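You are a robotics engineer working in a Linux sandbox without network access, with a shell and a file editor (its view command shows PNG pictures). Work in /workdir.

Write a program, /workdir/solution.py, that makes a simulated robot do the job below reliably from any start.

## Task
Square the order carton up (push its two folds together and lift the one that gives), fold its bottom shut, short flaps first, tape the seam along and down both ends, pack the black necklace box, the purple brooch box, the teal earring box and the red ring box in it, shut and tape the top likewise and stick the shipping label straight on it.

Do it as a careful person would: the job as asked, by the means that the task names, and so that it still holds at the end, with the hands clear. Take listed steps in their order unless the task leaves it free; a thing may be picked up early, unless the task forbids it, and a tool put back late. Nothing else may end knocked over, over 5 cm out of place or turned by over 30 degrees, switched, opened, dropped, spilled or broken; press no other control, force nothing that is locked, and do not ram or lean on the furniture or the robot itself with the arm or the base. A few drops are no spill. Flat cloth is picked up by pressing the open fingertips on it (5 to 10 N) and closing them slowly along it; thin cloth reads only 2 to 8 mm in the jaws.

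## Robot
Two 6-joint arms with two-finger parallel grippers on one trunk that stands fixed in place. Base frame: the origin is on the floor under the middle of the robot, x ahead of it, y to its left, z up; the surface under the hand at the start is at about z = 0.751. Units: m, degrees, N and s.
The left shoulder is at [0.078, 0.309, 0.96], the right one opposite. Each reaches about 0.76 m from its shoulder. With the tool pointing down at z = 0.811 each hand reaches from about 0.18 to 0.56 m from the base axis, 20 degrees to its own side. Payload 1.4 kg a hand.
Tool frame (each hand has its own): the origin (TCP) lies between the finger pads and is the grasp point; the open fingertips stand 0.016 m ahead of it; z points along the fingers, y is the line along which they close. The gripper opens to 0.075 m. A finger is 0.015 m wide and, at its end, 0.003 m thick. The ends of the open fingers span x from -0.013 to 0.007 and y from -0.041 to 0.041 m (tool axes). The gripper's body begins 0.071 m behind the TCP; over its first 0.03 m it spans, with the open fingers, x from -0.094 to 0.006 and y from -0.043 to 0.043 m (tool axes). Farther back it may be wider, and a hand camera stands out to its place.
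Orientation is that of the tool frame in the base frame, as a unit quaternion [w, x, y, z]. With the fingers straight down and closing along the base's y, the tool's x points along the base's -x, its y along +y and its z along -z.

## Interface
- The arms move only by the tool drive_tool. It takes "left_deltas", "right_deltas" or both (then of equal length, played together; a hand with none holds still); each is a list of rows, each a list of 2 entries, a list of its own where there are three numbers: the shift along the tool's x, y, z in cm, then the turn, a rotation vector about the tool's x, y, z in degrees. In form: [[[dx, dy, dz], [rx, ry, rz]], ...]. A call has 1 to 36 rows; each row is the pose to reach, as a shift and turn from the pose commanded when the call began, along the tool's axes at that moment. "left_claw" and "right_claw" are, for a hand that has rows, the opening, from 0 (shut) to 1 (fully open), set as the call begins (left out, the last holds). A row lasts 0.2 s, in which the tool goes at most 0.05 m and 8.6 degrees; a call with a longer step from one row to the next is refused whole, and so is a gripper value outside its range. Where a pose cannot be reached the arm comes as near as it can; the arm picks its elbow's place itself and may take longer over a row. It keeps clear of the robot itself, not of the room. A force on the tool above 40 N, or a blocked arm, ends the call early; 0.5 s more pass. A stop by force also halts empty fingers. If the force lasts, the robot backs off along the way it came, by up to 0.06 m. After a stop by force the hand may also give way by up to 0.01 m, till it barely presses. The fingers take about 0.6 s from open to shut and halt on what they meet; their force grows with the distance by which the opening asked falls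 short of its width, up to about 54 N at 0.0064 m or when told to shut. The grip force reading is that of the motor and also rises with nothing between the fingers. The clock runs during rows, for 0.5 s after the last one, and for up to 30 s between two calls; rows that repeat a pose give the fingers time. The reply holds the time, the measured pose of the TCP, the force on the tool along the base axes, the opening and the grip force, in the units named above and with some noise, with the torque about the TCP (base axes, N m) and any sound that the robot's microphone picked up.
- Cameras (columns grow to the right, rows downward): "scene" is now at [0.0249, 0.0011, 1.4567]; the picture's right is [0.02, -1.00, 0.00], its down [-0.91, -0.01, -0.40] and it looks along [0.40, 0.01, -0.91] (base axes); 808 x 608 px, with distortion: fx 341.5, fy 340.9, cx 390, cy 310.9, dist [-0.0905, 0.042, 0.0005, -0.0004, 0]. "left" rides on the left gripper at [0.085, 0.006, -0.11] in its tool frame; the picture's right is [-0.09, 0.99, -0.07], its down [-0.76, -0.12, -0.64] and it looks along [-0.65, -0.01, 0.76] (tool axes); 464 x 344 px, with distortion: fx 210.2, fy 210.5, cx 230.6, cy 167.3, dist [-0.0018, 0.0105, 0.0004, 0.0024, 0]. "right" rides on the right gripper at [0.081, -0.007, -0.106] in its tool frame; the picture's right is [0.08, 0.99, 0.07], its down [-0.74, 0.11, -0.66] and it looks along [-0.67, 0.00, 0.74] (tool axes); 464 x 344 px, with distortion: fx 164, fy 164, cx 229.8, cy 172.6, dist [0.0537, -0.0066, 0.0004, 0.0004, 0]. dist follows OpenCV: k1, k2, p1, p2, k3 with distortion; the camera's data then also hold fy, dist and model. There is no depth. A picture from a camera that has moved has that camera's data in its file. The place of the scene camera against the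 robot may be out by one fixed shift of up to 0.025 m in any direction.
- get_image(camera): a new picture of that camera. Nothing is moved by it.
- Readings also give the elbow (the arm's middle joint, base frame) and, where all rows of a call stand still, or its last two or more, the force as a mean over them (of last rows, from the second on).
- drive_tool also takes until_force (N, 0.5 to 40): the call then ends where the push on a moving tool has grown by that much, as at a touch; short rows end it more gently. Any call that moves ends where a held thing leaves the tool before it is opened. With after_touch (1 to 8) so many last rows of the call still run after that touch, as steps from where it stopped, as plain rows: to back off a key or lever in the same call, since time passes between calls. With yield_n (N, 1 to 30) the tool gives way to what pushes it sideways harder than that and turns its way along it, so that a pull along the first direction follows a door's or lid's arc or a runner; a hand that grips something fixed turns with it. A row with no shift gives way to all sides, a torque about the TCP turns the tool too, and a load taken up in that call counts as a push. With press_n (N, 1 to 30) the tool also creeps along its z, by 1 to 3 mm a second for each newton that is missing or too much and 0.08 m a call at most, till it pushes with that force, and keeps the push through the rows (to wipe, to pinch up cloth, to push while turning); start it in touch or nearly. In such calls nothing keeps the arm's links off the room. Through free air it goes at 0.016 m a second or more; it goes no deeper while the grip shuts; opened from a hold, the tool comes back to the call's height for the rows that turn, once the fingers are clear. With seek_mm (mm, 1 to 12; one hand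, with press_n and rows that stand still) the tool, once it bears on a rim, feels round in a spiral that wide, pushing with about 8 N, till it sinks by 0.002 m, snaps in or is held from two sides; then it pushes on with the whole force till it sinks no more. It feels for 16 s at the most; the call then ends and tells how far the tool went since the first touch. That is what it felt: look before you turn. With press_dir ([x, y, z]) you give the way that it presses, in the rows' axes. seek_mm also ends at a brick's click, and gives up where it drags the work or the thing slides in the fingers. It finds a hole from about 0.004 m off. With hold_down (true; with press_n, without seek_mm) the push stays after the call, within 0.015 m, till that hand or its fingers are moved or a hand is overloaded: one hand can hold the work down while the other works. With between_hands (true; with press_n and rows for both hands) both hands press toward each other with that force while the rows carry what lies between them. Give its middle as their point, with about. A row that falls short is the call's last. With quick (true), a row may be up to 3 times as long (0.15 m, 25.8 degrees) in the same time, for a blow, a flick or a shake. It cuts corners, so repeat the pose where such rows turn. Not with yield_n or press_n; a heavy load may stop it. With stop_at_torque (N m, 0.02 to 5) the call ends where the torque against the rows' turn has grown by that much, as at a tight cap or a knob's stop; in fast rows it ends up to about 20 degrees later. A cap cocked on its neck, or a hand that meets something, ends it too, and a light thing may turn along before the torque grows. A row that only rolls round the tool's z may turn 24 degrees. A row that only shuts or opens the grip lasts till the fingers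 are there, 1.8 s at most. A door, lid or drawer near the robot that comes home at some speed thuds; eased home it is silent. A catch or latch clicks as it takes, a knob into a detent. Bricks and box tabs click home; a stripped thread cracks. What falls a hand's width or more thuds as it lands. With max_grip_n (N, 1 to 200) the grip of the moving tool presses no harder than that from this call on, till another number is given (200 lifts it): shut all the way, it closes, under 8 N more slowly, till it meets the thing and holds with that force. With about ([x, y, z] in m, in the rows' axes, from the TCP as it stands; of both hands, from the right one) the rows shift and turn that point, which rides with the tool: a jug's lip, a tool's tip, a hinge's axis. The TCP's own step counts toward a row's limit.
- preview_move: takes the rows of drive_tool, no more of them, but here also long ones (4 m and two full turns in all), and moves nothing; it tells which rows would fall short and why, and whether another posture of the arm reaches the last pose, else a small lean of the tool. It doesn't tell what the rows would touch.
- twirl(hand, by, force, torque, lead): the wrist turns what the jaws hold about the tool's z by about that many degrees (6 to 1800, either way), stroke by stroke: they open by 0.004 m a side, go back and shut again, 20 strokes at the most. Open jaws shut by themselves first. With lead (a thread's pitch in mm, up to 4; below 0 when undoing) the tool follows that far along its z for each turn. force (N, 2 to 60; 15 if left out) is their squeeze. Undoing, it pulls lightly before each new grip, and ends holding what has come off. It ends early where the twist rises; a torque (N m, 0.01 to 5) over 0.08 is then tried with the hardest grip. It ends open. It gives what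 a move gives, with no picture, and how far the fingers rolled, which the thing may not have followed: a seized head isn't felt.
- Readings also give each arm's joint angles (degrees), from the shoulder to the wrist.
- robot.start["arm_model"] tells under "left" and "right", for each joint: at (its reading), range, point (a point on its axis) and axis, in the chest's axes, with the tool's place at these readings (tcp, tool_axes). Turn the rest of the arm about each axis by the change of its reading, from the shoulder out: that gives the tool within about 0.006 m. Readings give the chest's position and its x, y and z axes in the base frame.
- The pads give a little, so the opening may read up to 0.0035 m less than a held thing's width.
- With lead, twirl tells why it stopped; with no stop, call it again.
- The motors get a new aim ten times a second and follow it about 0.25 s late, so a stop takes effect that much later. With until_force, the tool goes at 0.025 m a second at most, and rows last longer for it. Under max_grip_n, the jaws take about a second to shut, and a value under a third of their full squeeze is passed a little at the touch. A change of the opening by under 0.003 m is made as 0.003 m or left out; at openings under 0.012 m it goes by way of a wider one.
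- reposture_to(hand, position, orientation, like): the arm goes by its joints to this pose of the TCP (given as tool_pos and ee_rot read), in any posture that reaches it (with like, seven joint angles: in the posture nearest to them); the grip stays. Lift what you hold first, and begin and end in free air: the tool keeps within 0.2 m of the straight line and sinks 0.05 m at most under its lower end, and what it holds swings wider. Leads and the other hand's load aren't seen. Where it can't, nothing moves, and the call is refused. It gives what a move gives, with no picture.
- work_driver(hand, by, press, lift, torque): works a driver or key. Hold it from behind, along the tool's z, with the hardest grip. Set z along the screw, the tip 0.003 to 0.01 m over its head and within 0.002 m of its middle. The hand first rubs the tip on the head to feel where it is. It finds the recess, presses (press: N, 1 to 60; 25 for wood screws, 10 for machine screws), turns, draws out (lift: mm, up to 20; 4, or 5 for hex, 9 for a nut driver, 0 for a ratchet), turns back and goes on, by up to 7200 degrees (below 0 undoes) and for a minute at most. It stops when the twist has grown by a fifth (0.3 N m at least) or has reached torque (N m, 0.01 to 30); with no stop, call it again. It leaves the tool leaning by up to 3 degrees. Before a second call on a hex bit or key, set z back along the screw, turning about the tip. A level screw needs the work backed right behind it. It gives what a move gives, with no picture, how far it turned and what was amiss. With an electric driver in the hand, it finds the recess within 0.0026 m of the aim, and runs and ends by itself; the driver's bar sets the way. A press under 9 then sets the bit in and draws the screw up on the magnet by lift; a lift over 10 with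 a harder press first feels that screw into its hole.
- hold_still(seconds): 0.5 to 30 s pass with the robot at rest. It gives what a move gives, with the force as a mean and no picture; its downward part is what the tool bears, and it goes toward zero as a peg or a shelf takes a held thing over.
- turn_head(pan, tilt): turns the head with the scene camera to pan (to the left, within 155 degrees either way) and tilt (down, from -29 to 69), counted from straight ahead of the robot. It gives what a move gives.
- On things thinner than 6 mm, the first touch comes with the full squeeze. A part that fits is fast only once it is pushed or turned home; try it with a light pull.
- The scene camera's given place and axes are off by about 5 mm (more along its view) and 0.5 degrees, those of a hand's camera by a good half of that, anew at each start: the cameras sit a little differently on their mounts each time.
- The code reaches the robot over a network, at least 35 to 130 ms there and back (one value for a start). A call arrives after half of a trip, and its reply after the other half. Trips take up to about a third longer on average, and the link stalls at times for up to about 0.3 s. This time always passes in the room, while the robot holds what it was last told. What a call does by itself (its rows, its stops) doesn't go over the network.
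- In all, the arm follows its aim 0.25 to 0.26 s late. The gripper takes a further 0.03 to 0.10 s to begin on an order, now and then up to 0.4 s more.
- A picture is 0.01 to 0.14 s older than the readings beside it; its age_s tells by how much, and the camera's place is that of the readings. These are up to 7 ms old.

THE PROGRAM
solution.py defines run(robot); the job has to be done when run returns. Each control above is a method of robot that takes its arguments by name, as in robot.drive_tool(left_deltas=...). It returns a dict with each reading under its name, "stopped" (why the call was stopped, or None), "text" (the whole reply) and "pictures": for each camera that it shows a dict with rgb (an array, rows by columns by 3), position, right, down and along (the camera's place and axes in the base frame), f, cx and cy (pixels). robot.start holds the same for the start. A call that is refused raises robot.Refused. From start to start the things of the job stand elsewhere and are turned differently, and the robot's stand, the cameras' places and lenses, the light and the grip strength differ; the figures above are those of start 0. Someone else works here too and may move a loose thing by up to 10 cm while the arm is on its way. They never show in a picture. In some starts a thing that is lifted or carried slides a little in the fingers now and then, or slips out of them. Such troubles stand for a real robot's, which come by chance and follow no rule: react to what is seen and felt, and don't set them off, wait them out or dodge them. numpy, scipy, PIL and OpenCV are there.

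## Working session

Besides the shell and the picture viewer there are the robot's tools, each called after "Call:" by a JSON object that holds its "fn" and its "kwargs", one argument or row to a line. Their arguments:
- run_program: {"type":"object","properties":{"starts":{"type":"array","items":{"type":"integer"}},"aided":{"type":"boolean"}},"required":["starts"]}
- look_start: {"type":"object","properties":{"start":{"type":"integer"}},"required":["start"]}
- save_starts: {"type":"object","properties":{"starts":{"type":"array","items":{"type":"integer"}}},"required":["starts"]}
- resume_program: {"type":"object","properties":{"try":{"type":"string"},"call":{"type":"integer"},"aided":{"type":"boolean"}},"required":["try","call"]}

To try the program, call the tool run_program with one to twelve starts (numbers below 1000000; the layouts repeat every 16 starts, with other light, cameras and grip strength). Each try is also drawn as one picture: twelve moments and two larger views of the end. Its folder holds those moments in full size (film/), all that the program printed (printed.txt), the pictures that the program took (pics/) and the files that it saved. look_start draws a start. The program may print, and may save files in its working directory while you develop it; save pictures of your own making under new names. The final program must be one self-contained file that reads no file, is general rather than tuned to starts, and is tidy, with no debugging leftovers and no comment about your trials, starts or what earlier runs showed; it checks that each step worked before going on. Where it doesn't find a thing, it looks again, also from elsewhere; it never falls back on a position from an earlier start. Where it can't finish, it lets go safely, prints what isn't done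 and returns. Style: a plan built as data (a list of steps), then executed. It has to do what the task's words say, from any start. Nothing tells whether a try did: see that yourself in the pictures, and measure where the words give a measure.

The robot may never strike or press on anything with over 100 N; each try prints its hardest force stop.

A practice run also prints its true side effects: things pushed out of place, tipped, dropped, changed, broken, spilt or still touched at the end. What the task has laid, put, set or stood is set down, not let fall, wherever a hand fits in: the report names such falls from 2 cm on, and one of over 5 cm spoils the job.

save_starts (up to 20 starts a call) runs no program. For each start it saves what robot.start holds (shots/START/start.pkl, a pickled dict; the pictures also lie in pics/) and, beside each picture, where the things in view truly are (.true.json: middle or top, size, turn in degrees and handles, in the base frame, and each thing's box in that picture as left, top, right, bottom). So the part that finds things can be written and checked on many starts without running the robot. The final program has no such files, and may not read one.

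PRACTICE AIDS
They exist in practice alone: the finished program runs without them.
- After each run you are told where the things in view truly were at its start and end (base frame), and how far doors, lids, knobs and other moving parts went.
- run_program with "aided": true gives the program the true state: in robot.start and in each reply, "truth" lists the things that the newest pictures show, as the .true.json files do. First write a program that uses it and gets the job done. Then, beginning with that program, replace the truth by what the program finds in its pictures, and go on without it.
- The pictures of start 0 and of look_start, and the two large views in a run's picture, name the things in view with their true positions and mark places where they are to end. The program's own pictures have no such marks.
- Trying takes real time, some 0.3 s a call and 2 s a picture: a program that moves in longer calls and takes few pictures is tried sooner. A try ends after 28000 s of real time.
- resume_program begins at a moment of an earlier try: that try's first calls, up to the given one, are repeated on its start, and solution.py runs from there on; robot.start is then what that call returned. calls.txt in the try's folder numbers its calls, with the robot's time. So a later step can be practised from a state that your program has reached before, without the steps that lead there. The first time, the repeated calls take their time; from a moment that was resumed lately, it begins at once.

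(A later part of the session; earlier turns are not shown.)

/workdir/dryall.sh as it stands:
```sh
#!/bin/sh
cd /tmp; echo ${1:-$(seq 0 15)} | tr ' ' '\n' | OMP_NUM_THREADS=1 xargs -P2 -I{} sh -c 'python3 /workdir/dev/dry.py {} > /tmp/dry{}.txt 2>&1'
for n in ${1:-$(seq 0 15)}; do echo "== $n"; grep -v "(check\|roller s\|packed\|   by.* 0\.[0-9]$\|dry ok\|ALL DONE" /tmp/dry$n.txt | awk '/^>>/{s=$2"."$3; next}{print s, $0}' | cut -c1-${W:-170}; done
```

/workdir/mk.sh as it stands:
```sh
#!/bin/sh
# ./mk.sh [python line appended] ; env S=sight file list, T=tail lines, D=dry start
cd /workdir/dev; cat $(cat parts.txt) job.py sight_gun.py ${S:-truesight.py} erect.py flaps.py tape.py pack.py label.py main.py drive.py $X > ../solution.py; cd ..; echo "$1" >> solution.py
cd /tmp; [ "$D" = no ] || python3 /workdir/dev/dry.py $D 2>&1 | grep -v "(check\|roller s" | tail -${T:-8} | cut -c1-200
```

```bash
cd /workdir && cat dev/flaps.py dev/tape.py
```

```text
# ---------------------------------------------------------------- shifting the carton and folding its flaps

STRADDLE, HOOK = 0.04, 0.055


def shift_carton(job, goal):
    """Draw the open carton to a place (x, y, yaw) by one of its upright flaps."""
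    room = job.room
    for _ in range(5):
        c, now = job.carton, job.carton.place
        if (np.abs(goal - now) < [0.01, 0.015, 3.5]).all():
            return

        def state(x, s):
            return c.moved(*(now + s * min(1, x[2]) * (goal - now)))

        def hold(hand, side, way, x, s, up=0.0):
            m = state(x, s)
            along = m.side(side)[1] * way
            return {hand: (m.hinge(side) + (FLAP - 0.013) * m.flap(side)[0] + up * Z + x[1] * along, leaning(along, x[0]))}

        def stretch(how, x):
            return 8 * (1 - x[2]) - min(12, *(job.arm[how[0]].margin(hold(*how, x, *key)[how[0]]) for key in keys))

        def cost(how, x):
            return 5 * max(0, 1 - x[2]) + sum(room.squeeze(hold(*how, x, s, up), 0.03, blocks, snug=np.delete(state(x, s).blocks(), 4 + how[1], 0))
                                              for s, up in keys)

        blocks, keys = room.blocks(["carton"]), ((0, 0), (0, 0.042), (1, 0), (1, 0.042))
        guesses = sorted(min((stretch(how, x) + abs(x[0] - 25) / 40 + how[1] % 2, how, x) for x in product(range(-45, 76, 10), [0], [1.1, 0.5]))
                         for how in product(HANDS, np.flatnonzero(c.flaps[0] < 20), (1, -1)))
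        check(guesses, "the carton has no flap to be drawn by")
        x, _, how = min(((*tune(partial(cost, how), x, [12, 0.012, 0.1], 3, 12), how) for _, how, x in guesses[:3]), key=lambda plan: round(plan[1], 1))
        log('   by', how[0], int(how[1]), how[2], x, '%.1f' % _)
        job.go(how[0], hold(*how, x, 0, 0.042)[how[0]], 0.04)
        job.move(hold(*how, x, 0), step=0.02)
        job.jaws(how[0], 0)
        job.move([hold(*how, x, s, 0.004) for s in np.linspace(0, 1, 7)] + [hold(*how, x, 1)], step=0.02)
        job.jaws(how[0], 0.025)
        job.move(hold(*how, x, 1, 0.042))
        job.expect(state(x, 1))
        job.park(how[0])
        see_carton(job)
    raise Trouble("the carton does not stay where it is put")


def fold_short_flaps(job):
    """Both hands bend the short flaps well past flat, so that they stay down most of the way."""
    room, c = job.room, job.carton
    sides, most = {"left": 3, "right": 1}, {"left": 138, "right": 130}

    def finger(hand, x, angle, r, off=0.0):
        angle = min(angle, most[hand])
        (run, face), (_, along, out) = c.flap(sides[hand], 0, angle), c.side(sides[hand])
        lean, aside, roll = x[:3] + np.interp(angle, [60, most[hand]], [0, 1]) * x[3:6]
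        R = turn(along, lean) @ turn(out, aside) @ turn(Z, roll) @ frame(-Z, x=out)
        return touch(c.hinge(sides[hand]) + r * run + (CARD / 2 + off) * face + x[6] * along, -face, R)

    def fingers(*where):
        return {h: finger(h, x, *where) for h, x in plan.items()}

    ready, blocks, plan = (0, 0.09, 0.015), room.blocks(["carton"]), {}
    keys = [(k, c.folded(0, k[0], 0, k[0]).blocks()) for k in (ready, (0, 0.058), (90, 0.05), (130, 0.05))]
    for hand, usual in (("left", [38, 0, 0, -5, 0, 0, 0]), ("right", [18, 22, -60, -5, -5, 0, 0])):
        plan[hand], _ = tune(lambda x: sum(room.squeeze({**fingers(*k), hand: finger(hand, x, *k)}, 0, blocks, snug=b) for k, b in keys),
                             usual, [8, 10, 20, 6, 6, 10, 0.012], 6, 20)
    for hand in HANDS:
        job.go(hand, fingers(*ready)[hand], 0)
    job.move([fingers(0, 0.058, 0.015), fingers(0, 0.058)], step=0.02)
    angles = np.r_[8:46:7.5, 55:140:9]
    job.move([fingers(a, np.interp(a, [0, 90], [0.058, 0.05])) for a in angles], step=0.02,
             push={h: [-c.flap(i, 0, a)[1] * 3.5 * min(1, a / 15) for a in angles] for h, i in sides.items()})
    job.move(fingers(120, 0.05), push={h: NONE for h in HANDS})
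    job.move([fingers(a, 0.05) for a in (100, 80, 60, 45)] + [fingers(*ready)], step=0.02)
    job.expect(c.folded(0, 70, 0, 70))
    job.park()
    check(see_carton(job, flaps=True).flaps[0, 1::2].min() > 52, "a short flap has not stayed down")


def trap_short_flaps(job):
    """The right hand holds both short flaps flat while the left twists the far long flap over them."""
    room, c = job.room, job.carton
    u, v = c.R[:, 0], c.R[:, 1]

    def pinch(x, angle, off=0.0):
        return c.hinge(2) + (FLAP - 0.014 + off) * c.flap(2, 0, angle)[0] + x[1] * u, turn(u, angle) @ leaning(u, x[0])

    def bar(x, up):
        high = max(0, up - 0.04)
        R = turn(u, x[3] + 250 * high) @ leaning(u, 600 * high - 35)
        return c.p + (DEPTH / 2 - 0.008 + up) * Z - 0.054 * u + x[2] * v - R @ [-0.008, 0, TIP[2]], R

    blocks, near_flap = room.blocks(["carton"]), c.blocks()[4:5]
    x, _ = tune(lambda x: sum(room.squeeze({"left": pinch(x, a, off), "right": bar(x, up)}, 0, blocks, snug=near_flap)
                              for a, off, up in ((0, 0.045, 0.09), (0, 0, 0.04), (34, 0, 0))) + room.squeeze({"left": pinch(x, 70)}, 0, blocks),
                [78, -0.08, 0, 14], [5, 0.003, 0.004, 4], 4, 15)
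    job.go("left", pinch(x, 0, 0.045), 0.034)
    job.move({"left": pinch(x, 0)})
    job.jaws("left", 0)
    job.go("right", bar(x, 0.09), 0)
    job.move({"right": [bar(x, 0.04), bar(x, 0)]}, step=0.01, push={"right": [NONE, -2 * Z]})
    job.bear(right=np.clip(job.arm["right"].felt[2], -5.5, -1) * Z)
    job.move({"left": [pinch(x, a) for a in (5, 10, 15, 20, 27, 34)]}, push={"left": -4 * Z})
    job.move({"right": [bar(x, 0.04), bar(x, 0.09)]}, push={"right": [NONE] * 2})
    job.expect(c.folded(0, 85, 34, 85))
    job.park("right")
    job.move({"left": [pinch(x, a) for a in (42, 51, 60, 70)]})
    job.move({"left": [pinch(x, 52), pinch(x, 36)]}, step=0.008, push={"left": NONE})
    job.jaws("left", 0.025)
    job.move({"left": pinch(x, 36, 0.04)})
    job.expect(c.folded(0, 85, 34, 85))
    job.park()
    flaps = see_carton(job, flaps=True).flaps[0]
    check(flaps[2] > 20 and flaps[1::2].min() > 76, "the far long flap does not hold the short ones down")


def fold_long_flaps(job):
    """Fold both long flaps flat. The left hand ends up holding them, a finger on each.

    While the near flap is pushed over, the left hand has one finger on the far flap and one behind the far wall.
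    """
    room, c = job.room, job.carton
    u, v = c.R[:, 0], c.R[:, 1]

    def spot(side, along, angle, r, off=0.0):
        run, face = c.flap(side, 0, angle)
        return c.hinge(side) + r * run + (CARD / 2 + off) * face + along * u

    def near(x, angle, *where):
        return touch(spot(0, -0.005, angle, *where), -c.flap(0, 0, angle)[1], turn(u, x[0]) @ turn(Z, x[1]) @ leaning(u, x[2]))

    def hook(x, *where):
        R = turn(u, -28) @ leaning(u, x[3])
        return spot(2, -0.005, *where) - R @ [0.007, -HOOK / 2, TIP[2]], R

    def astride(x, *where):
        R = turn(Z, x[5]) @ leaning(u, x[4])
        return spot(2, -0.048, *where) - R @ [0.007, STRADDLE / 2, TIP[2]], R

    def fold(hand, finger, side, angles, reach, backing):
        more, other = NONE, other_hand(hand)
        for angle in angles:
            force = more - min(5, (angle - c.flaps[0, side]) / (3 + 2 * side)) * c.flap(side, 0, angle)[1]
            job.move({hand: finger(x, angle, reach - angle / 6500), other: job.arm[other].aim}, step=0.007,
                     push={hand: force, other: backing - 0.8 * (force @ v) * v})
            more = np.clip(more + job.arm[hand].felt - force, -2.5, 2.5)

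    blocks = room.blocks(["carton"])
    keys = [(left, a, b, c.folded(a[0], 90, b[0], 90).blocks()) for left, a, b in (
        (hook, (0, 0.012, 0.02), (30, 0.05, 0.02)), (hook, (0, 0.06), (90, 0.04)), (hook, (90, 0.046), (90, 0.046)),
        (astride, (90, 0.046), (46, 0.085, 0.02)), (astride, (90, 0.046), (90, 0.054)))]
    x, _ = tune(lambda x: sum(room.squeeze({"left": left(x, *b), "right": near(x, *a)}, {"left": HOOK if left is hook else STRADDLE, "right": 0},
                                           blocks, snug=shape) for left, a, b, shape in keys),
                [42, 0, -8, 50, 52, -5], [8, 15, 10, 10, 10, 10], 5, 20)
    job.go("left", hook(x, c.flaps[0, 2], 0.05, 0.025), HOOK)
    job.go("right", near(x, 0, 0.02, 0.025), 0)
    job.move({"left": hook(x, c.flaps[0, 2], 0.048), "right": near(x, 0, 0.012)})
    fold("left", hook, 2, (50, 70, 90), 0.053, NONE)
    job.move({"left": hook(x, 90, 0.047), "right": [near(x, 0, 0.012, 0.006), near(x, min(0, c.flaps[0, 0]), 0.06, 0.004)]}, step=0.015,
             push={"left": -7 * Z, "right": [NONE] * 2})
    fold("right", near, 0, (14, 28, 43, 58, 75, 90), 0.06, -7 * Z)
    pin = near(x, 90, 0.046)
    job.move({"left": [hook(x, 65, 0.043), hook(x, 46, 0.05), hook(x, 46, 0.07, 0.02)], "right": pin}, step=0.015,
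             push={"left": [NONE] * 3, "right": [-8 * Z] * 3})
    job.move({"left": [astride(x, 46, 0.085, 0.02), astride(x, 46, 0.055)]}, step=0.012, claws={"left": STRADDLE / FULL_GAP})
    angles = (55, 65, 75, 83, 90)
    job.move({"left": [astride(x, a, 0.054) for a in angles]}, step=0.007, push={"left": [-c.flap(2, 0, a)[1] * (a - 46) / 9 for a in angles]})
    job.bear(left=-14 * Z, right=NONE)
    job.move({"right": [raised(pin, 0.015), near(x, 90, -0.02, 0.05)]})
    job.expect(c.folded(90, 90, 90, 90))
    job.park("right")
    check(see_carton(job, flaps=True).flaps[0, ::2].min() > 82, "a long flap has got away")


# ---------------------------------------------------------------- taping

GUN_GRASP = np.array([-0.078, -0.025, -0.008]), turn(Y, -25) @ frame(-Z, x=X)
GUN_WEIGHT, HOLD_DOWN = 4.0, 20.0

# The roller's way: along the seam from its middle, height over the lid, the gun's tilt,
# the push along and up, and the length of a row. Each part ends with a stretch on which tape is laid.
UP_THE_FIRST_END = [(-0.14, -0.042, 85, 0, 0, 0.015), (-0.121, -0.042, 85, 0, 0, 0.01), (-0.121, -0.042, 85, 2.5, 0, 0.001),
                    (-0.121, -0.044, 85, 5, 0, 0.001), (-0.121, -0.034, 85, 5, 0.5, 0.002), (-0.121, -0.008, 85, 4.7, 0.5, 0.004)]
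TO_THE_MIDDLE = [(-0.121, -0.005, 85, 0.5, 0.5, 0.001), (-0.122, 0.014, 85, 0, 0.8, 0.005), (-0.102, 0.014, 85, 0.4, 0, 0.005),
                 (-0.099, 0.011, 85, 0.4, -4.8, 0.001), (-0.008, 0.011, 80, 0.4, -5.2, 0.007)]
ALONG_THE_REST = [(0.099, 0.011, 42, 0.3, -5, 0.01)]
DOWN_THE_OTHER_END = [(0.102, 0.011, 41, 0.3, -0.5, 0.002), (0.126, 0.014, 36, 0.5, 0, 0.006), (0.126, -0.008, 33, 0, -0.5, 0.006),
                      (0.121, -0.01, 33, -5, -0.3, 0.0015), (0.122, -0.044, 33, -5.2, -0.4, 0.004)]
CUT = [(0.122 + max(0, tilt - 48) / 2000, -0.044, tilt, -5, 0, 0.005) for tilt in (44, 49, 53, 57)]


def take_gun(job):
    room, arm = job.room, job.arm["right"]
    for _ in range(4):
        gun = job.gun
        poses = [(gun.at(GUN_GRASP[0]), turn(Z, askew) @ gun.R @ GUN_GRASP[1]) for askew in range(35)]
        pose = max(poses, key=lambda p: min(3, arm.margin(p), arm.margin(raised(p, 0.07))))
        job.go("right", raised(pose, 0.07), 0.06)
        if np.linalg.norm(see_gun(job).at(GUN_GRASP[0]) - pose[0]) < 0.005:
            break
    job.move({"right": pose}, step=0.015)
    job.jaws("right", 0, rows=4, max_grip_n=200)
    check(0.018 < arm.gap < 0.028, "the tape gun's handle is not between the fingers")
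    arm.weight, arm.weight_at = GUN_WEIGHT, GUN_GRASP[1].T @ ([-0.005, -0.012, 0] - GUN_GRASP[0])
    room.carry("right", "gun")
    job.move({"right": raised(pose, 0.1)}, step=0.015)


def tape_seam(job):
    """Roll the tape up one end, along the seam and down the other end, and cut it there."""
    room, c, left, right = job.room, job.carton, job.arm["left"], job.arm["right"]
    way, across, lid = -c.R[:, 0], c.R[:, 1], c.lid

    def roller(s, z, tilt, *_):
        nose = turn(across, tilt) @ -way
        R = np.c_[nose, cross(nose, across), -across] @ job.held.R.T
        return lid + s * way + z * Z - R @ job.held.at(Gun.ROLLER), R

    def roll(row):
        job.move({"right": roller(*row)}, step=row[5], spin=4, push={"right": (1 + 0.2 * job.tries) * (row[3] * way + row[4] * Z)})
        p, R = right.pose; d = p + R @ right.at - lid; a = (R @ job.held.R)[:, 0]
        log('   roller s %.0f c %.0f z %.0f tilt %.0f' % (1000 * d @ way, 1000 * d @ across, 1000 * d[2], math.degrees(math.atan2(-a[2], -a @ way))), 'F', np.round([right.felt @ way, right.felt @ across, right.felt[2]], 1))

    def lay(rows):
        right.at = see_held_gun(job).at(Gun.ROLLER)
        for row in rows:
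            roll(row)
        check(job.heard("rip"), "no tape runs off the gun")

    def beside(x):
        return touch(lid + 0.056 * across + x[2] * way, -Z, turn(Z, x[0]) @ leaning(-across, x[1]) @ turn(Z, x[3]))

    see_held_gun(job)
    swept = [room.balls("right", right.ahead(right.joints(roller(*row)), NONE)) for row in (*ALONG_THE_REST, *DOWN_THE_OTHER_END[1:3], CUT[2])]
    blocks = np.vstack([room.blocks(["carton"]), block(lid + 0.15 * Z, c.R, [0.7, 0.05, 0.3])])

    def hindrance(x):
        cost = room.squeeze({"left": beside(x)}, 0, blocks, snug=c.blocks())
        if cost > 8:
            return cost + 8
        arm = link_balls(left.kin, left.ahead(left.joints(beside(x)), -14 * Z))
        return cost + 4 * max(0, 1 - min(room.between(arm, balls) for balls in swept) / 0.02) ** 2

    x, _ = tune(hindrance, [45, 70, 0.03, 0], [12, 6, 0.004, 15], 5, 15)
    job.go("right", roller(-0.15, -0.042, 85))
    job.bear(left=-HOLD_DOWN * Z)
    lay(UP_THE_FIRST_END)
    lay(TO_THE_MIDDLE)
    job.bear(left=NONE, right=-6 * Z)
    job.move({"left": [raised(left.aim, 0.015), raised(beside(x), 0.015), beside(x)]}, step=0.015, claws={"left": 0})
    job.bear(left=-7 * Z)
    lay(ALONG_THE_REST)
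    job.bear(left=2 * way - HOLD_DOWN * Z)
    lay(DOWN_THE_OTHER_END)
    for row in CUT:
        roll(row)
        if job.heard("snap"):
            break
    roll((0.15, -0.04, row[2], 0, 0, 0.008))
    job.bear(left=NONE)
    job.move({"left": [raised(left.aim, 0.025), (left.aim[0] + 0.05 * Z + 0.03 * across, left.aim[1])]})
    roll((0.16, 0.05, row[2], 0, 0, 0.025))
    right.at = TIP


def put_gun_back(job):
    room, arm, home = job.room, job.arm["right"], job.gun_home
    held = see_held_gun(job)
    middle = np.array([-0.039, 0, 0])
    poses = [(home.at(middle) - R @ held.at(middle), R) for R in (turn(Z, askew) @ home.R @ held.R.T for askew in range(25))]
    pose = max(poses, key=lambda p: min(3, arm.margin(p), arm.margin(raised(p, 0.07))))
    job.go("right", raised(pose, 0.07))
    job.move({"right": raised(pose, 0.004)}, step=0.015)
    arm.weight = 0.0
    job.move({"right": pose}, rest=1)
    job.jaws("right", 0.045)
    room.drop("right")
    job.move({"right": raised(pose, 0.07)})
    job.gun = Gun(pose[0] + pose[1] @ held.p, pose[1] @ held.R)
    see_gun(job)
    job.park()
```

```bash
cd /workdir && cat dev/pack.py dev/label.py dev/main.py dev/drive.py dev/truesight.py
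```

```text
# ---------------------------------------------------------------- packing

# Where a box is set down in the carton (along, across), at which end the hand's camera is, the hand's pitch and lean,
# the grip's offset from the box's middle, and how far the box is then slid across.
Slot = namedtuple("Slot", "along across end pitch lean offset slide")
SLOTS = {"black necklace box": Slot(-0.03, 0.01, -1, 16, 11, -0.007, -0.052),
         "purple brooch box": Slot(-0.048, 0.02, -1, 15, 17, -0.02, 0),
         "teal earring box": Slot(0.052, 0.015, 1, 17, 13, -0.014, 0.03),
         "red ring box": Slot(0.068, -0.014, 1, 7, -7, -0.003, 0)}
BOX_GRIP, BOX_ROOM = 18, 0.022


def box_grasp(box, way, pitch, offset, lean=0.0, deep=0.0):
    R = turn(Z, way) @ box.R
    return box.p + R @ [offset, 0, box.size[2] / 2 - deep], R @ turn(X, lean) @ turn(Y, -pitch) @ frame(-Z, x=X)


def grasp_ways(box):
    return range(0, 360, 90 if box.size[0] == box.size[1] else 180)


def grasp_cost(job, hand, name, box, pose):
    room = job.room
    others, table = room.blocks([name, "table"]), np.array(room.things["table"])
    return sum(room.squeeze({hand: p}, min(FULL_GAP, box.size[1] + BOX_ROOM), others, 0.015, table) for p in (pose, raised(pose, 0.06)))


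def grasp_to_pack(job, name, box):
    holds = [(way, SLOTS[name].pitch, SLOTS[name].offset, 0, -0.002) for way in grasp_ways(box)]
    return min((grasp_cost(job, "right", name, box, box_grasp(box, *hold)), hold) for hold in holds)


def grasp_to_pass(job, name, box):
    found = [(tune(lambda x: grasp_cost(job, "left", name, box, box_grasp(box, way, *x)),
                   [-10, 0, 0], [15, (box.size[0] - 0.04) / 6, 5], 4, 12), way) for way in grasp_ways(box)]
    return min((cost, (way, *x)) for (x, cost), way in found)


def check_held(job, hand, name):
    check(abs(job.arm[hand].gap + 0.001 - job.boxes[name].size[1]) < 0.005, f"the {name} is not between the fingers")


def pick_box(job, hand, name, choose):
    for _ in range(4):
        box = job.boxes[name]
        hold = choose(job, name, box)[1]
        job.go(hand, raised(box_grasp(box, *hold), 0.06), min(FULL_GAP, box.size[1] + BOX_ROOM))
        pose = box_grasp(see_box(job, name, hand), *hold)
        if (np.array(apart(pose, box_grasp(box, *hold))) < [0.01, 8]).all():
            break
    else:
        raise Trouble(f"the {name} does not lie still")
    job.move({hand: [raised(pose, 0.035), pose]}, step=0.015)
    job.jaws(hand, 0, max_grip_n=BOX_GRIP)
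    check_held(job, hand, name)
    job.room.carry(hand, name)
    job.move({hand: raised(pose, 0.05)}, step=0.015)
    return hold


def pass_box(job, name):
    """The left hand sets a box down where the right one can take it."""
    hold, box = pick_box(job, "left", name, grasp_to_pass), job.boxes[name]

    def laid(x):
        return Block([x[0], x[1], box.p[2]], turn(Z, x[2]), box.size)

    x, _ = tune(lambda x: (grasp_cost(job, "left", name, laid(x), box_grasp(laid(x), 0, *hold[1:3])) + grasp_to_pack(job, name, laid(x))[0]
                           + job.crowding(laid(x), name)), [0.39, job.carton.p[1] + 0.23, 130], [0.03, 0.035, 20], 6, 20)
    pose = box_grasp(laid(x), 0, *hold[1:3])
    job.go("left", raised(pose, 0.05))
    check_held(job, "left", name)
    job.move({"left": pose}, step=0.012)
    job.jaws("left", box.size[1] + 0.018, max_grip_n=200)
    job.room.drop("left")
    job.move({"left": raised(pose, 0.05)})
    job.note(name, laid(x))
    job.park("left")
    see_box(job, name)


def pack_box(job, name):
    slot = SLOTS[name]
    if grasp_to_pack(job, name, see_box(job, name))[0] > 2:
        pass_box(job, name)
    c = see_carton(job)
    pick_box(job, "right", name, grasp_to_pack)
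    _, width, height = job.boxes[name].size

    def inside(along, across, up, lean, behind):
        R = turn(X, lean)
        return (c.p + c.R @ ([along, across, up - DEPTH / 2 - 0.002] + R[:, 2] * behind),
                c.R @ R @ turn(Y, -slot.end * slot.pitch) @ frame(-Z, x=slot.end * X))

    def fingertip(across, up=0.0):
        return inside(slot.along - slot.end * 0.006, across, height - 0.004 + up, 3 + 280 * across, TIP[2])

    along, low = slot.along + slot.end * slot.offset, 0.013 + abs(math.sin(math.radians(slot.lean))) * width / 2 + height / 2
    way_in = [inside(*key, height / 2 + 0.002) for key in (
        (along - 0.1 * slot.along, 0, 0.19 + height / 2, 8), (along, slot.across / 2, low + 0.07, (slot.lean + 8) / 2),
        (along, slot.across, low + 0.025, slot.lean), (along, slot.across, low, slot.lean))]
    job.go("right", way_in[0])
    check_held(job, "right", name)
    job.move({"right": way_in[1:]}, step=0.012)
    job.jaws("right", width + 0.011, max_grip_n=200)
    job.room.drop("right")
    job.move({"right": way_in[2]}, step=0.012)
    if slot.slide:
        side = np.sign(slot.slide)
        first, last = slot.across - side * (width / 2 + 0.011), slot.across + slot.slide - side * (width / 2 + 0.004)
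        job.move({"right": fingertip(slot.across, 0.026)}, step=0.01)
        job.jaws("right", 0)
        job.move({"right": [fingertip(first, 0.026), fingertip(first)]}, step=0.01)
        if side > 0:
            job.move({"right": [fingertip(last), fingertip(last - 0.006, 0.025)]}, step=0.01)
        else:
            for k in (0.35, 0.7, 1):
                spread = inside(slot.along + 0.006, first + k * (0.016 - first), height - 0.004, 13 - 5 * k, TIP[2])
                job.move({"right": spread}, step=0.004, claws={"right": 0.95 * k})
            job.jaws("right", 0.03)
    job.move({"right": way_in[1::-1]}, step=0.02)
    check(is_packed(job, name), f"the {name} is not in the carton")
    job.park("right")


# ---------------------------------------------------------------- the label

LABEL_BITE = 0.014


def pinch_label(point, way, askew, pitch, gap=0.0):
    """The left hand's pose with its lower fingertip at a point."""
    R = leaning(turn(Z, askew) @ way, pitch) @ turn(Z, -90)
    return point - R @ (TIP + gap / 2 * Y), R


def take_label(job):
    """Pinch the label where it stands out from the feeder. Returns the angle between it and the fingers."""
    room, label = job.room, see_label(job)
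    way = label.R[:, 0] * np.sign(label.R[0, 0])
    grip, blocks = label.p - (LABEL[0] / 2 - LABEL_BITE) * way, room.blocks(["label", "feeder"])
    x, _ = tune(lambda x: sum(room.squeeze({"left": pinch_label(grip - back * way, way, *x)}, 0.03, blocks) for back in (0, 0.04)),
                [0, 80], [8, 5], 4, 15)
    job.go("left", pinch_label(grip - 0.045 * way, way, *x), 0.03)
    check(np.linalg.norm(see_label(job).p - label.p) < 0.006, "the label has been moved")
    job.move({"left": pinch_label(grip, way, *x)}, step=0.01)
    job.rig.settle("left")
    job.jaws("left", 0, rows=4, max_grip_n=200)
    del room.things["label"]
    job.move({"left": pinch_label(grip + 0.05 * Z, way, *x)}, step=0.006)
    job.move({"left": pinch_label(grip + 0.11 * Z, way, x[0], 77)}, step=0.015)
    return x[0]


def stick_label(job):
    """The left hand lays the label on the lid, far edge first; the right pins it while the left peels off, and presses it on."""
    room, c = job.room, see_carton(job)
    u, v = c.R[:, 0], c.R[:, 1]
    spot, free = c.lid - 0.025 * v, LABEL[0] - LABEL_BITE
    askew, amiss = take_label(job), NONE

    def lay(slope, pitch, shift=NONE, gap=0.0):
        tip = spot + LABEL[0] / 2 * u - turn(v, slope) @ u * free
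        return pinch_label(tip + shift - amiss, u, askew, pitch, gap)

    def press(x, along, across=0.0, up=0.0):
        return touch(spot + along * u + across * v + up * Z, -Z, leaning(turn(Z, x[0]) @ X, x[1]) @ turn(Z, x[2]))

    for _ in range(3):
        job.move({"left": lay(28, 77, 0.02 * Z)})
        p, R = job.arm["left"].pose
        far_edge, yaw = see_held_label(job, p + R @ TIP, u)
        error, twist = (far_edge - spot - LABEL[0] / 2 * u) * LEVEL, yaw - bearing(u)
        if np.linalg.norm(error) < 0.004 and abs(twist) < 1.5:
            break
        askew, amiss = askew - twist, amiss + error - free * math.radians(twist) * v
    blocks = room.blocks(["carton"])
    x, _ = tune(lambda x: room.squeeze({"left": lay(3, 66), "right": press(x, 0.025)}, 0, blocks), [20, 10, 0], [30, 15, 40], 4, 15)
    job.move({"left": [lay(28, 77), lay(20, 74), lay(12, 70), lay(7, 67), lay(4, 66)]}, step=0.005)
    job.go("right", press(x, 0.025, 0, 0.04), 0)
    job.move({"right": press(x, 0.025)}, step=0.012)
    job.bear(right=-6 * Z)
    job.move({"left": lay(3, 66, gap=0.014)}, claws={"left": 0.016 / FULL_GAP}, rest=2)
    job.move({"left": lay(3, 66, -0.04 * u, 0.016)}, step=0.004)
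    job.move({"left": lay(3, 66, 0.03 * Z - 0.07 * u, 0.016)})
    job.park("left")
    job.bear(right=NONE)
    job.move({"right": press(x, 0.025, 0, 0.008)})
    dabs = [(along, across, up) for along in np.linspace(0.047, -0.047, 6) for across in (-0.018, 0.018) for up in (0.008, 0, 0, 0, 0, 0.008)]
    job.move({"right": [press(x, *dab) for dab in dabs]}, push={"right": [NONE, NONE, -7 * Z, -7 * Z, NONE, NONE] * (len(dabs) // 6)})
    job.move({"right": press(x, *dabs[-1][:2], 0.05)})
    job.park()


# ---------------------------------------------------------------- the plan


def place_carton(job, usual):
    """Bring the standing carton to its usual place, or as far round the right shoulder from there as it takes to be free."""
    shoulder = job.arm["right"].kin.base * LEVEL
    places = {swing: shoulder + turn(Z, swing) @ (usual - shoulder) + swing * Z for swing in range(-12, 25, 2)}
    shift_carton(job, places[min(places, key=lambda swing: job.crowding(job.carton.moved(*places[swing]), want=0.04) + abs(swing) / 40)])


def check_shut(job):
    check(see_carton(job, flaps=True).flaps[0].min() > 84, "the tape does not hold the flaps")


def let_go(job):
    raise SystemExit


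SHUTTING = [fold_short_flaps, trap_short_flaps, fold_long_flaps, take_gun, tape_seam, put_gun_back, check_shut]
PLAN = [("find the things", [look_around]),
        ("open the flat carton", [place_flat_carton, open_carton]),
        ("square the carton up", [stand_carton_up, square_carton]),
        ("shut and tape its bottom", [partial(place_carton, usual=FOR_THE_BOTTOM), *SHUTTING]),
        ("turn it over", [turn_carton_over]),
        *((f"pack the {name}", [partial(place_carton, usual=FOR_PACKING), partial(pack_box, name=name)]) for name in BOXES),
        ("shut and tape its top", [partial(place_carton, usual=FOR_THE_TOP), *SHUTTING]),
        ("stick the shipping label on it", [stick_label])]

def enc(v):
    if isinstance(v, (Block, Carton, Gun)): return ('$', type(v).__name__, v.__dict__)
    return {k: enc(w) for k, w in v.items()} if isinstance(v, dict) else v
def dec(v):
    if isinstance(v, tuple) and len(v) == 3 and isinstance(v[0], str) and v[0] == '$':
        o = object.__new__(globals()[v[1]]); o.__dict__.update(v[2]); return o
    return {k: dec(w) for k, w in v.items()} if isinstance(v, dict) else v
def mark(job, name, at=None):
    checkpoint(job.rig, name, z0=job.room.level, at=at, job=enc({k: v for k, v in job.__dict__.items() if k not in ('rig', 'arm', 'room')}), room={k: v for k, v in job.room.__dict__.items() if k != 'rig'})
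def resumed(robot, run, n, base=None):
    g, ex = restore(robot, run, n, base); job = Job(g.robot); job.rig = g; job.arm = g.arm
    if 'job' not in ex: furnish(job, ex['z0']); return job, (1, 0)
    job.__dict__.update(dec(ex['job'])); job.room = Room(g, ex['z0']); job.room.__dict__.update(ex['room'])
    return job, ex['at']
WATCH = {}
def watch(job):
    play = job.rig.play
    def low(k, v):
        if v < WATCH.get(k, (9e9,))[0]:
            f = sys._getframe(2)
            while f.f_code.co_name in ('line', 'swing', 'move', 'go', 'bear', 'park', 'roll', 'lay', 'lift', 'carry', 'fold'): f = f.f_back
            WATCH[k] = v, f.f_lineno
    def watched(paths, *a, **k):
        room = job.room; n = max(map(len, paths.values()))
        for i in range(n - 1, -1, -2):
            q = {h: paths[h][min(i, len(paths[h]) - 1)] if h in paths else job.arm[h].want for h in HANDS}; balls = {h: room.balls(h, q[h]) for h in HANDS}
            low('arms', 1000 * min(room.between(link_balls(job.arm[h].kin, q[h]), balls[other_hand(h)]) for h in HANDS))
            for h in paths:
                A = job.arm[h]; low(h[0] + 'm', 2.5 * A.margin(A.true_pose(q[h], 0))); b = balls[h]
                for name, t in room.things.items():
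                    if name not in ('carton', 'table') and distances(A.true_pose(q[h], 0)[0][None], np.array(t))[0] > 0.012: low(h[0] + '>' + name[:5], 1000 * (distances(b[:, :3], np.array(t)) - b[:, 3]).min())
        return play(paths, *a, **k)
    job.rig.play = watched
def watched(limit=9):
    s = ' '.join('%s%.0f@%d' % (k, v / (2.5 if k[1:] == 'm' else 1), n) for k, (v, n) in WATCH.items() if v < limit); WATCH.clear(); return s
def drive(job, at=(0, 0), until=(99, 0), tries=1):
    import traceback
    for k, (what, actions) in enumerate(PLAN):
        for job.tries in range(tries if k >= at[0] else 0):
            try:
                for i, action in enumerate(actions):
                    if (k, i) < at and not job.tries: continue
                    if (k, i) >= until: return
                    name = getattr(action, 'func', action).__name__; t = time.process_time(); log('>>', k, i, name); action(job)
                    if w := watched(): log('   WATCH', w)
                    mark(job, '%s %.1f s' % (name, time.process_time() - t), (k, i + 1))
                break
            except (Trouble, job.rig.robot.Refused) as e:
                log('TROUBLE', name, e, [f.lineno for f in traceback.extract_tb(e.__traceback__)][1:3], traceback.extract_tb(e.__traceback__)[1].line[:90]); print('TROUBLE', name, e) if _LOG else None
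                if _LOG: job.rig.look('scene')
                if job.tries == tries - 1: return
                let_go(job)
    log('ALL DONE'); print('ALL DONE') if _LOG else None
def run(robot):
    if hasattr(type(robot), 'DRY') and not RESUME:
        n = int(sys.argv[1]) % 16 if len(sys.argv) > 1 else 3; job, at = resumed(robot, (60 + n // 8, 16 + n), 42)
    elif RESUME: job, at = resumed(robot, *RESUME)
    else: job, at = Job(Counted(robot)), (0, 0); note_truth(robot.start)
    if is_dry(job): watch(job)
    drive(job, AT or at, UNTIL, TRIES)
    bye(job.rig)
RESUME, AT, UNTIL, TRIES = None, None, (99, 0), 1

def is_dry(job): return hasattr(type(getattr(job.rig.robot, '_r', job.rig.robot)), 'DRY')
def t_carton(job):
    c = true_carton(job.rig, 'bottom')
    if c.R[2, 2] < -0.7: c = true_carton(job.rig, 'top')
    if c.R[2, 2] > 0.7 and job.carton and c.R[:, 0] @ job.carton.R[:, 0] < 0: c = Carton(c.p, c.R @ turn(Z, 180), c.skew, c.flaps[:, [2, 3, 0, 1]])
    return c
def t_block(name, size, dyaw=90):
    t = TRUTH[name]; return Block(np.array(t['centre']) + OFF, turn(Z, t['yaw'] + dyaw), size)
def see_carton(job, **k):
    job.rig.look('scene')
    if is_dry(job) and job.carton: return job.carton
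    c = t_carton(job)
    log('  carton', c.p, '%.1f' % bearing(c.R[:, 0]), 'up %.2f' % c.R[2, 2], c.skew, c.flaps[0], c.flaps[1])
    return job.expect(c)
def see_gun(job):
    job.rig.look('right'); job.gun = true_gun(); job.room.things['gun'] = job.gun.blocks(); return job.gun
_shg = see_held_gun
def see_held_gun(job):
    if not is_dry(job): return _shg(job)
    job.held = Gun(-GUN_GRASP[1].T @ GUN_GRASP[0], GUN_GRASP[1].T); return job.held
def see_box(job, name, hand='scene'):
    job.rig.look(hand)
    return job.boxes[name] if is_dry(job) else job.note(name, t_block(name, BOXES[name]))
def is_packed(job, name):
    job.rig.look('right'); t = TRUTH[name]; d = (np.array(t['centre']) + OFF - job.carton.p) @ job.carton.R
    log('  packed', name, _i(1000 * d), 'yaw %.0f' % ((t['yaw'] + 180 - bearing(job.carton.R[:, 0])) % 180 - 90), t['tilt'])
    return (np.abs(d) < [0.1, 0.07, 0.04]).all()
def see_label(job):
    job.rig.look('left'); return job.note('label', t_block('shipping label', LABEL))
def see_held_label(job, tip, way):
    job.rig.look('scene')
    if is_dry(job): return tip + way * 0.088, bearing(way)
    t = TRUTH['shipping label']; yaw = (t['yaw'] + 90 - bearing(way) + 90) % 180 - 90 + bearing(way)
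    return np.array(t['centre']) + OFF + turn(Z, yaw) @ turn(Y, t['tilt']) @ X * 0.057, yaw
def furnish(job, z0):
    job.room = Room(job.rig, z0); job.boxes = {}
    for name in BOXES: job.note(name, t_block(name, BOXES[name]))
    label = job.note('label', t_block('shipping label', LABEL)); way = label.R[:, 0] * np.sign(label.R[0, 0])
    f = job.note('feeder', Block(label.p + 0.026 * way - 0.0375 * Z, label.R, FEEDER))
    job.room.things['back'] = [block([f.p[0] + 0.31, 0, z0 + 0.2], np.eye(3), [0.4, 2, 0.4])]
    job.gun = job.gun_home = true_gun(); job.room.things['gun'] = job.gun.blocks()
    job.expect(t_carton(job))
def look_around(job):
    views, points = survey(job.rig); furnish(job, table_height(points)); job.park()
```

```bash
cd /workdir && D=no ./mk.sh && (time ./dryall.sh) 2>&1 | tail -120
```

```text
1.0    goal [  0.48   -0.263 -84.356] [   0.404   -0.28  -115.504]
1.0    push right [2.    0.048 0.04 ] [21.841  2.298 43.462] 1 -> [  0.479  -0.223 -91.474]
1.0   tune opening_plan [-0.026 41 16 0.04 65 24] 9.2 0:l>label4 1:l>label4 2:l>label8 3:l>label2
1.0    push right [3.    0.038 0.06 ] [39.838  0.946  6.918] 1 -> [  0.419  -0.217 -99.998]
1.0   tune opening_plan [-0.035 32 23 0.073 74 34] 4.1 0:l>label8 1:l>teal 7 3:l>purpl4
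1.0    push right [0.    0.072 0.06 ] [ 10.813  11.485 -38.798] 1 -> [   0.401   -0.274 -116.011]
1.0    WATCH r>gun-5@1436
1.1    WATCH lm3@1457
3.1   tune fold_short_flaps [27 41 -71 2 -10 -8 0.004] 1.7 2:rsnug8@137 3:rsnug6@137
3.4    WATCH r>back3@1794
3.6    WATCH r>back-0@1861
6.1    WATCH rm3@1973
8.1    WATCH rm3@1918
9.4    WATCH r>back3@1794
9.6    WATCH r>back-0@1861
== 5
1.0   tune opening_plan [-0.017 39 37 0.039 80 13] 33.1 0:r>gun-2 4:lm-13 5:lm7
1.0   tune opening_place [0.438 -0.318 -98] 3.5 3:l>teal 11
1.0   tune opening_place [0.436 -0.315 -96 0.01 21 12 0.045 71 29] 1.4 
1.0    goal [  0.491  -0.333 -74.909] [  0.436  -0.315 -96.208]
1.0    push right [2.    0.096 0.025] [14.373 -0.753 19.746] 1 -> [  0.486  -0.309 -83.806]
2.1   tune square_carton [52 28 0.381 -0.202 -143 64 25 0.398 -0.244 -108 61 18 0.003 0.003] 3.1 2:arms15
3.1   tune fold_short_flaps [10 33 -90 -11 -16 -0.859 0.001] 2.5 3:rsnug3@137
3.4    WATCH rm3@1794
3.5   tune tape_seam [39 83 0.029 8] 2.0 
3.5    WATCH arms8@1842 lm1@1849
3.6    WATCH rm3@1860 lm4@1869
7.1    WATCH rm2@1918
9.4    WATCH rm3@1794
9.6    WATCH rm3@1860
== 6
3.1   tune fold_short_flaps [14 32 -58 5 -11 7 -0.004] 3.9 2:rsnug6@86,arms14 3:rsnug4@137
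3.4    WATCH rm3@1789
3.6    WATCH rm3@1861
7.1    WATCH rm2@1918
8.1    WATCH rm2@1973
9.4    WATCH rm3@1789
9.6    WATCH rm3@1861
== 7
3.1   tune fold_short_flaps [23 40 -72 4 -16 -8 0.002] 0.8 3:rsnug7@137
3.4    WATCH r>back-22@1794
3.6    WATCH r>back-34@1861
6.1    WATCH rm2@1973
8.1    WATCH rm3@1973
9.4    WATCH r>back-22@1794
9.5    WATCH r>back2@1833
9.6    WATCH r>back-34@1861
== 8
1.0   tune opening_plan [-0.001 26 -0.311 0.039 85 41] 28.2 4:lm-1 5:lm-0
1.0   tune opening_place [0.402 -0.232 -116] 2.5 5:l>robot15
1.0   tune opening_place [0.402 -0.235 -120 -0.002 24 13 0.027 63 27] 1.7 5:lm9
1.0    goal [   0.335   -0.231 -109.248] [   0.402   -0.235 -119.92 ]
1.0    push right [1.    0.114 0.06 ] [ 0.779 -0.464 58.197] 1 -> [   0.385   -0.263 -134.82 ]
1.0   tune opening_plan [-0.005 38 4 0.003 61 17] 5.2 0:r>robot6 4:lm5 5:lm4
1.0    push right [ 2.    -0.096  0.04 ] [10.  0.  0.] 1 -> [   0.41    -0.232 -120.586]
2.1   tune square_carton [42 21 0.433 -0.178 -137 65 22 0.446 -0.255 -117 64 42 -0.002 -0.001] 1.2 2:arms13
3.1   tune fold_short_flaps [27 41 -71 2 -10 -8 0.004] 1.7 2:rsnug8@137 3:rsnug6@137
3.4    WATCH rm3@1794 r>back8@1794
3.6    WATCH r>back-2@1860
6.1    WATCH rm2@1973
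7.1    WATCH l>red r9@1924
9.4    WATCH rm3@1794 r>back8@1794
9.6    WATCH r>back-2@1860
== 9
3.1   tune fold_short_flaps [11 32 -72 -7 -9 -9 -0.005] 3.8 2:arms17 3:rsnug1@137
3.2   tune trap_short_flaps [80 -0.079 0.01 21] 0.7 1:rm8
3.4    WATCH r>back2@1794
3.6    WATCH rm3@1860 r>back-12@1861
9.4    WATCH r>back2@1794
9.5    WATCH r>back8@1833
9.6    WATCH rm3@1860 r>back-12@1861
== 10
1.0   tune opening_plan [-0.05 38 3 0.074 76 22] 6.9 0:l>label4 1:l>label3
1.0   tune opening_place [0.442 -0.298 -97] 1.4 
1.0   tune opening_place [0.445 -0.296 -96 0.003 21 15 0.033 67 29] 0.9 
1.0    goal [   0.501   -0.299 -111.62 ] [  0.445  -0.296 -95.531]
1.0    push right [ 3.    -0.038  0.04 ] [ 26.494   4.348 -10.823] 1 -> [   0.463   -0.286 -105.937]
3.1   tune fold_short_flaps [10 24 -77 9 -18 -11 -0.023] 2.4 0:rm6 3:rsnug4@72
10.0    WATCH l>feede8@2021
== 11
1.0   tune opening_plan [-0.038 33 15 0.052 47 30] 48.4 0:l>label0 1:l>label0 2:l>label3 3:l>purpl1 4:lm-4 5:lm-7
1.0   tune opening_place [0.439 -0.19 -111] 1.2 
1.0   tune opening_place [0.44 -0.19 -112 -0.002 19 12 0.031 65 27] 1.2 
1.0    goal [   0.478   -0.131 -134.999] [   0.44    -0.19  -112.258]
1.0    push right [ 0.    -0.048  0.085] [ 36.648   6.421 -16.735] 1 -> [   0.427   -0.198 -119.875]
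3.1   tune fold_short_flaps [14 32 -58 5 -11 7 -0.004] 3.7 2:rsnug6@86,arms14 3:rsnug4@137
7.1    WATCH rm2@1918
8.1    WATCH rm2@1973
== 12
3.4    WATCH rm2@1794 r>back-32@1794
3.5    WATCH r>back-13@1833
3.6 TROUBLE put_gun_back a joint of the right arm would pass its end [1860, 1182] job.go("right", raised(pose, 0.07))
== 13
3.1   tune fold_short_flaps [27 41 -71 2 -10 -8 0.004] 1.6 2:rsnug8@137 3:rsnug6@137
3.4    WATCH rm3@1794 r>back-53@1794
3.5    WATCH r>back-22@1833
3.6    WATCH rm-1@1861 r>back-69@1860
8.1    WATCH rm3@1918
9.4    WATCH rm3@1794 r>back-53@1794
9.5    WATCH r>back-25@1833
9.6    WATCH rm-1@1861 r>back-69@1860
== 14
3.1   tune fold_short_flaps [28 41 -71 2 -10 -8 0.003] 1.7 2:rsnug8@137 3:rsnug0@53
3.4    WATCH rm3@1794
3.6    WATCH rm3@1861
7.1    WATCH rm2@1918
8.1    WATCH l>red r5@1924 rm2@1918
9.4    WATCH rm3@1794
9.6    WATCH rm3@1861
10.0    WATCH l>feede8@2021
== 15
3.6    WATCH r>back0@1860
6.1    WATCH rm3@1918
7.1    WATCH rm3@1973
9.1   tune fold_short_flaps [15 24 -79 -4 -15 -11 -0.02] 1.1 3:rsnug6@72
9.6    WATCH r>back0@1860

real	5m40.199s
user	10m49.444s
sys	0m8.849s
```

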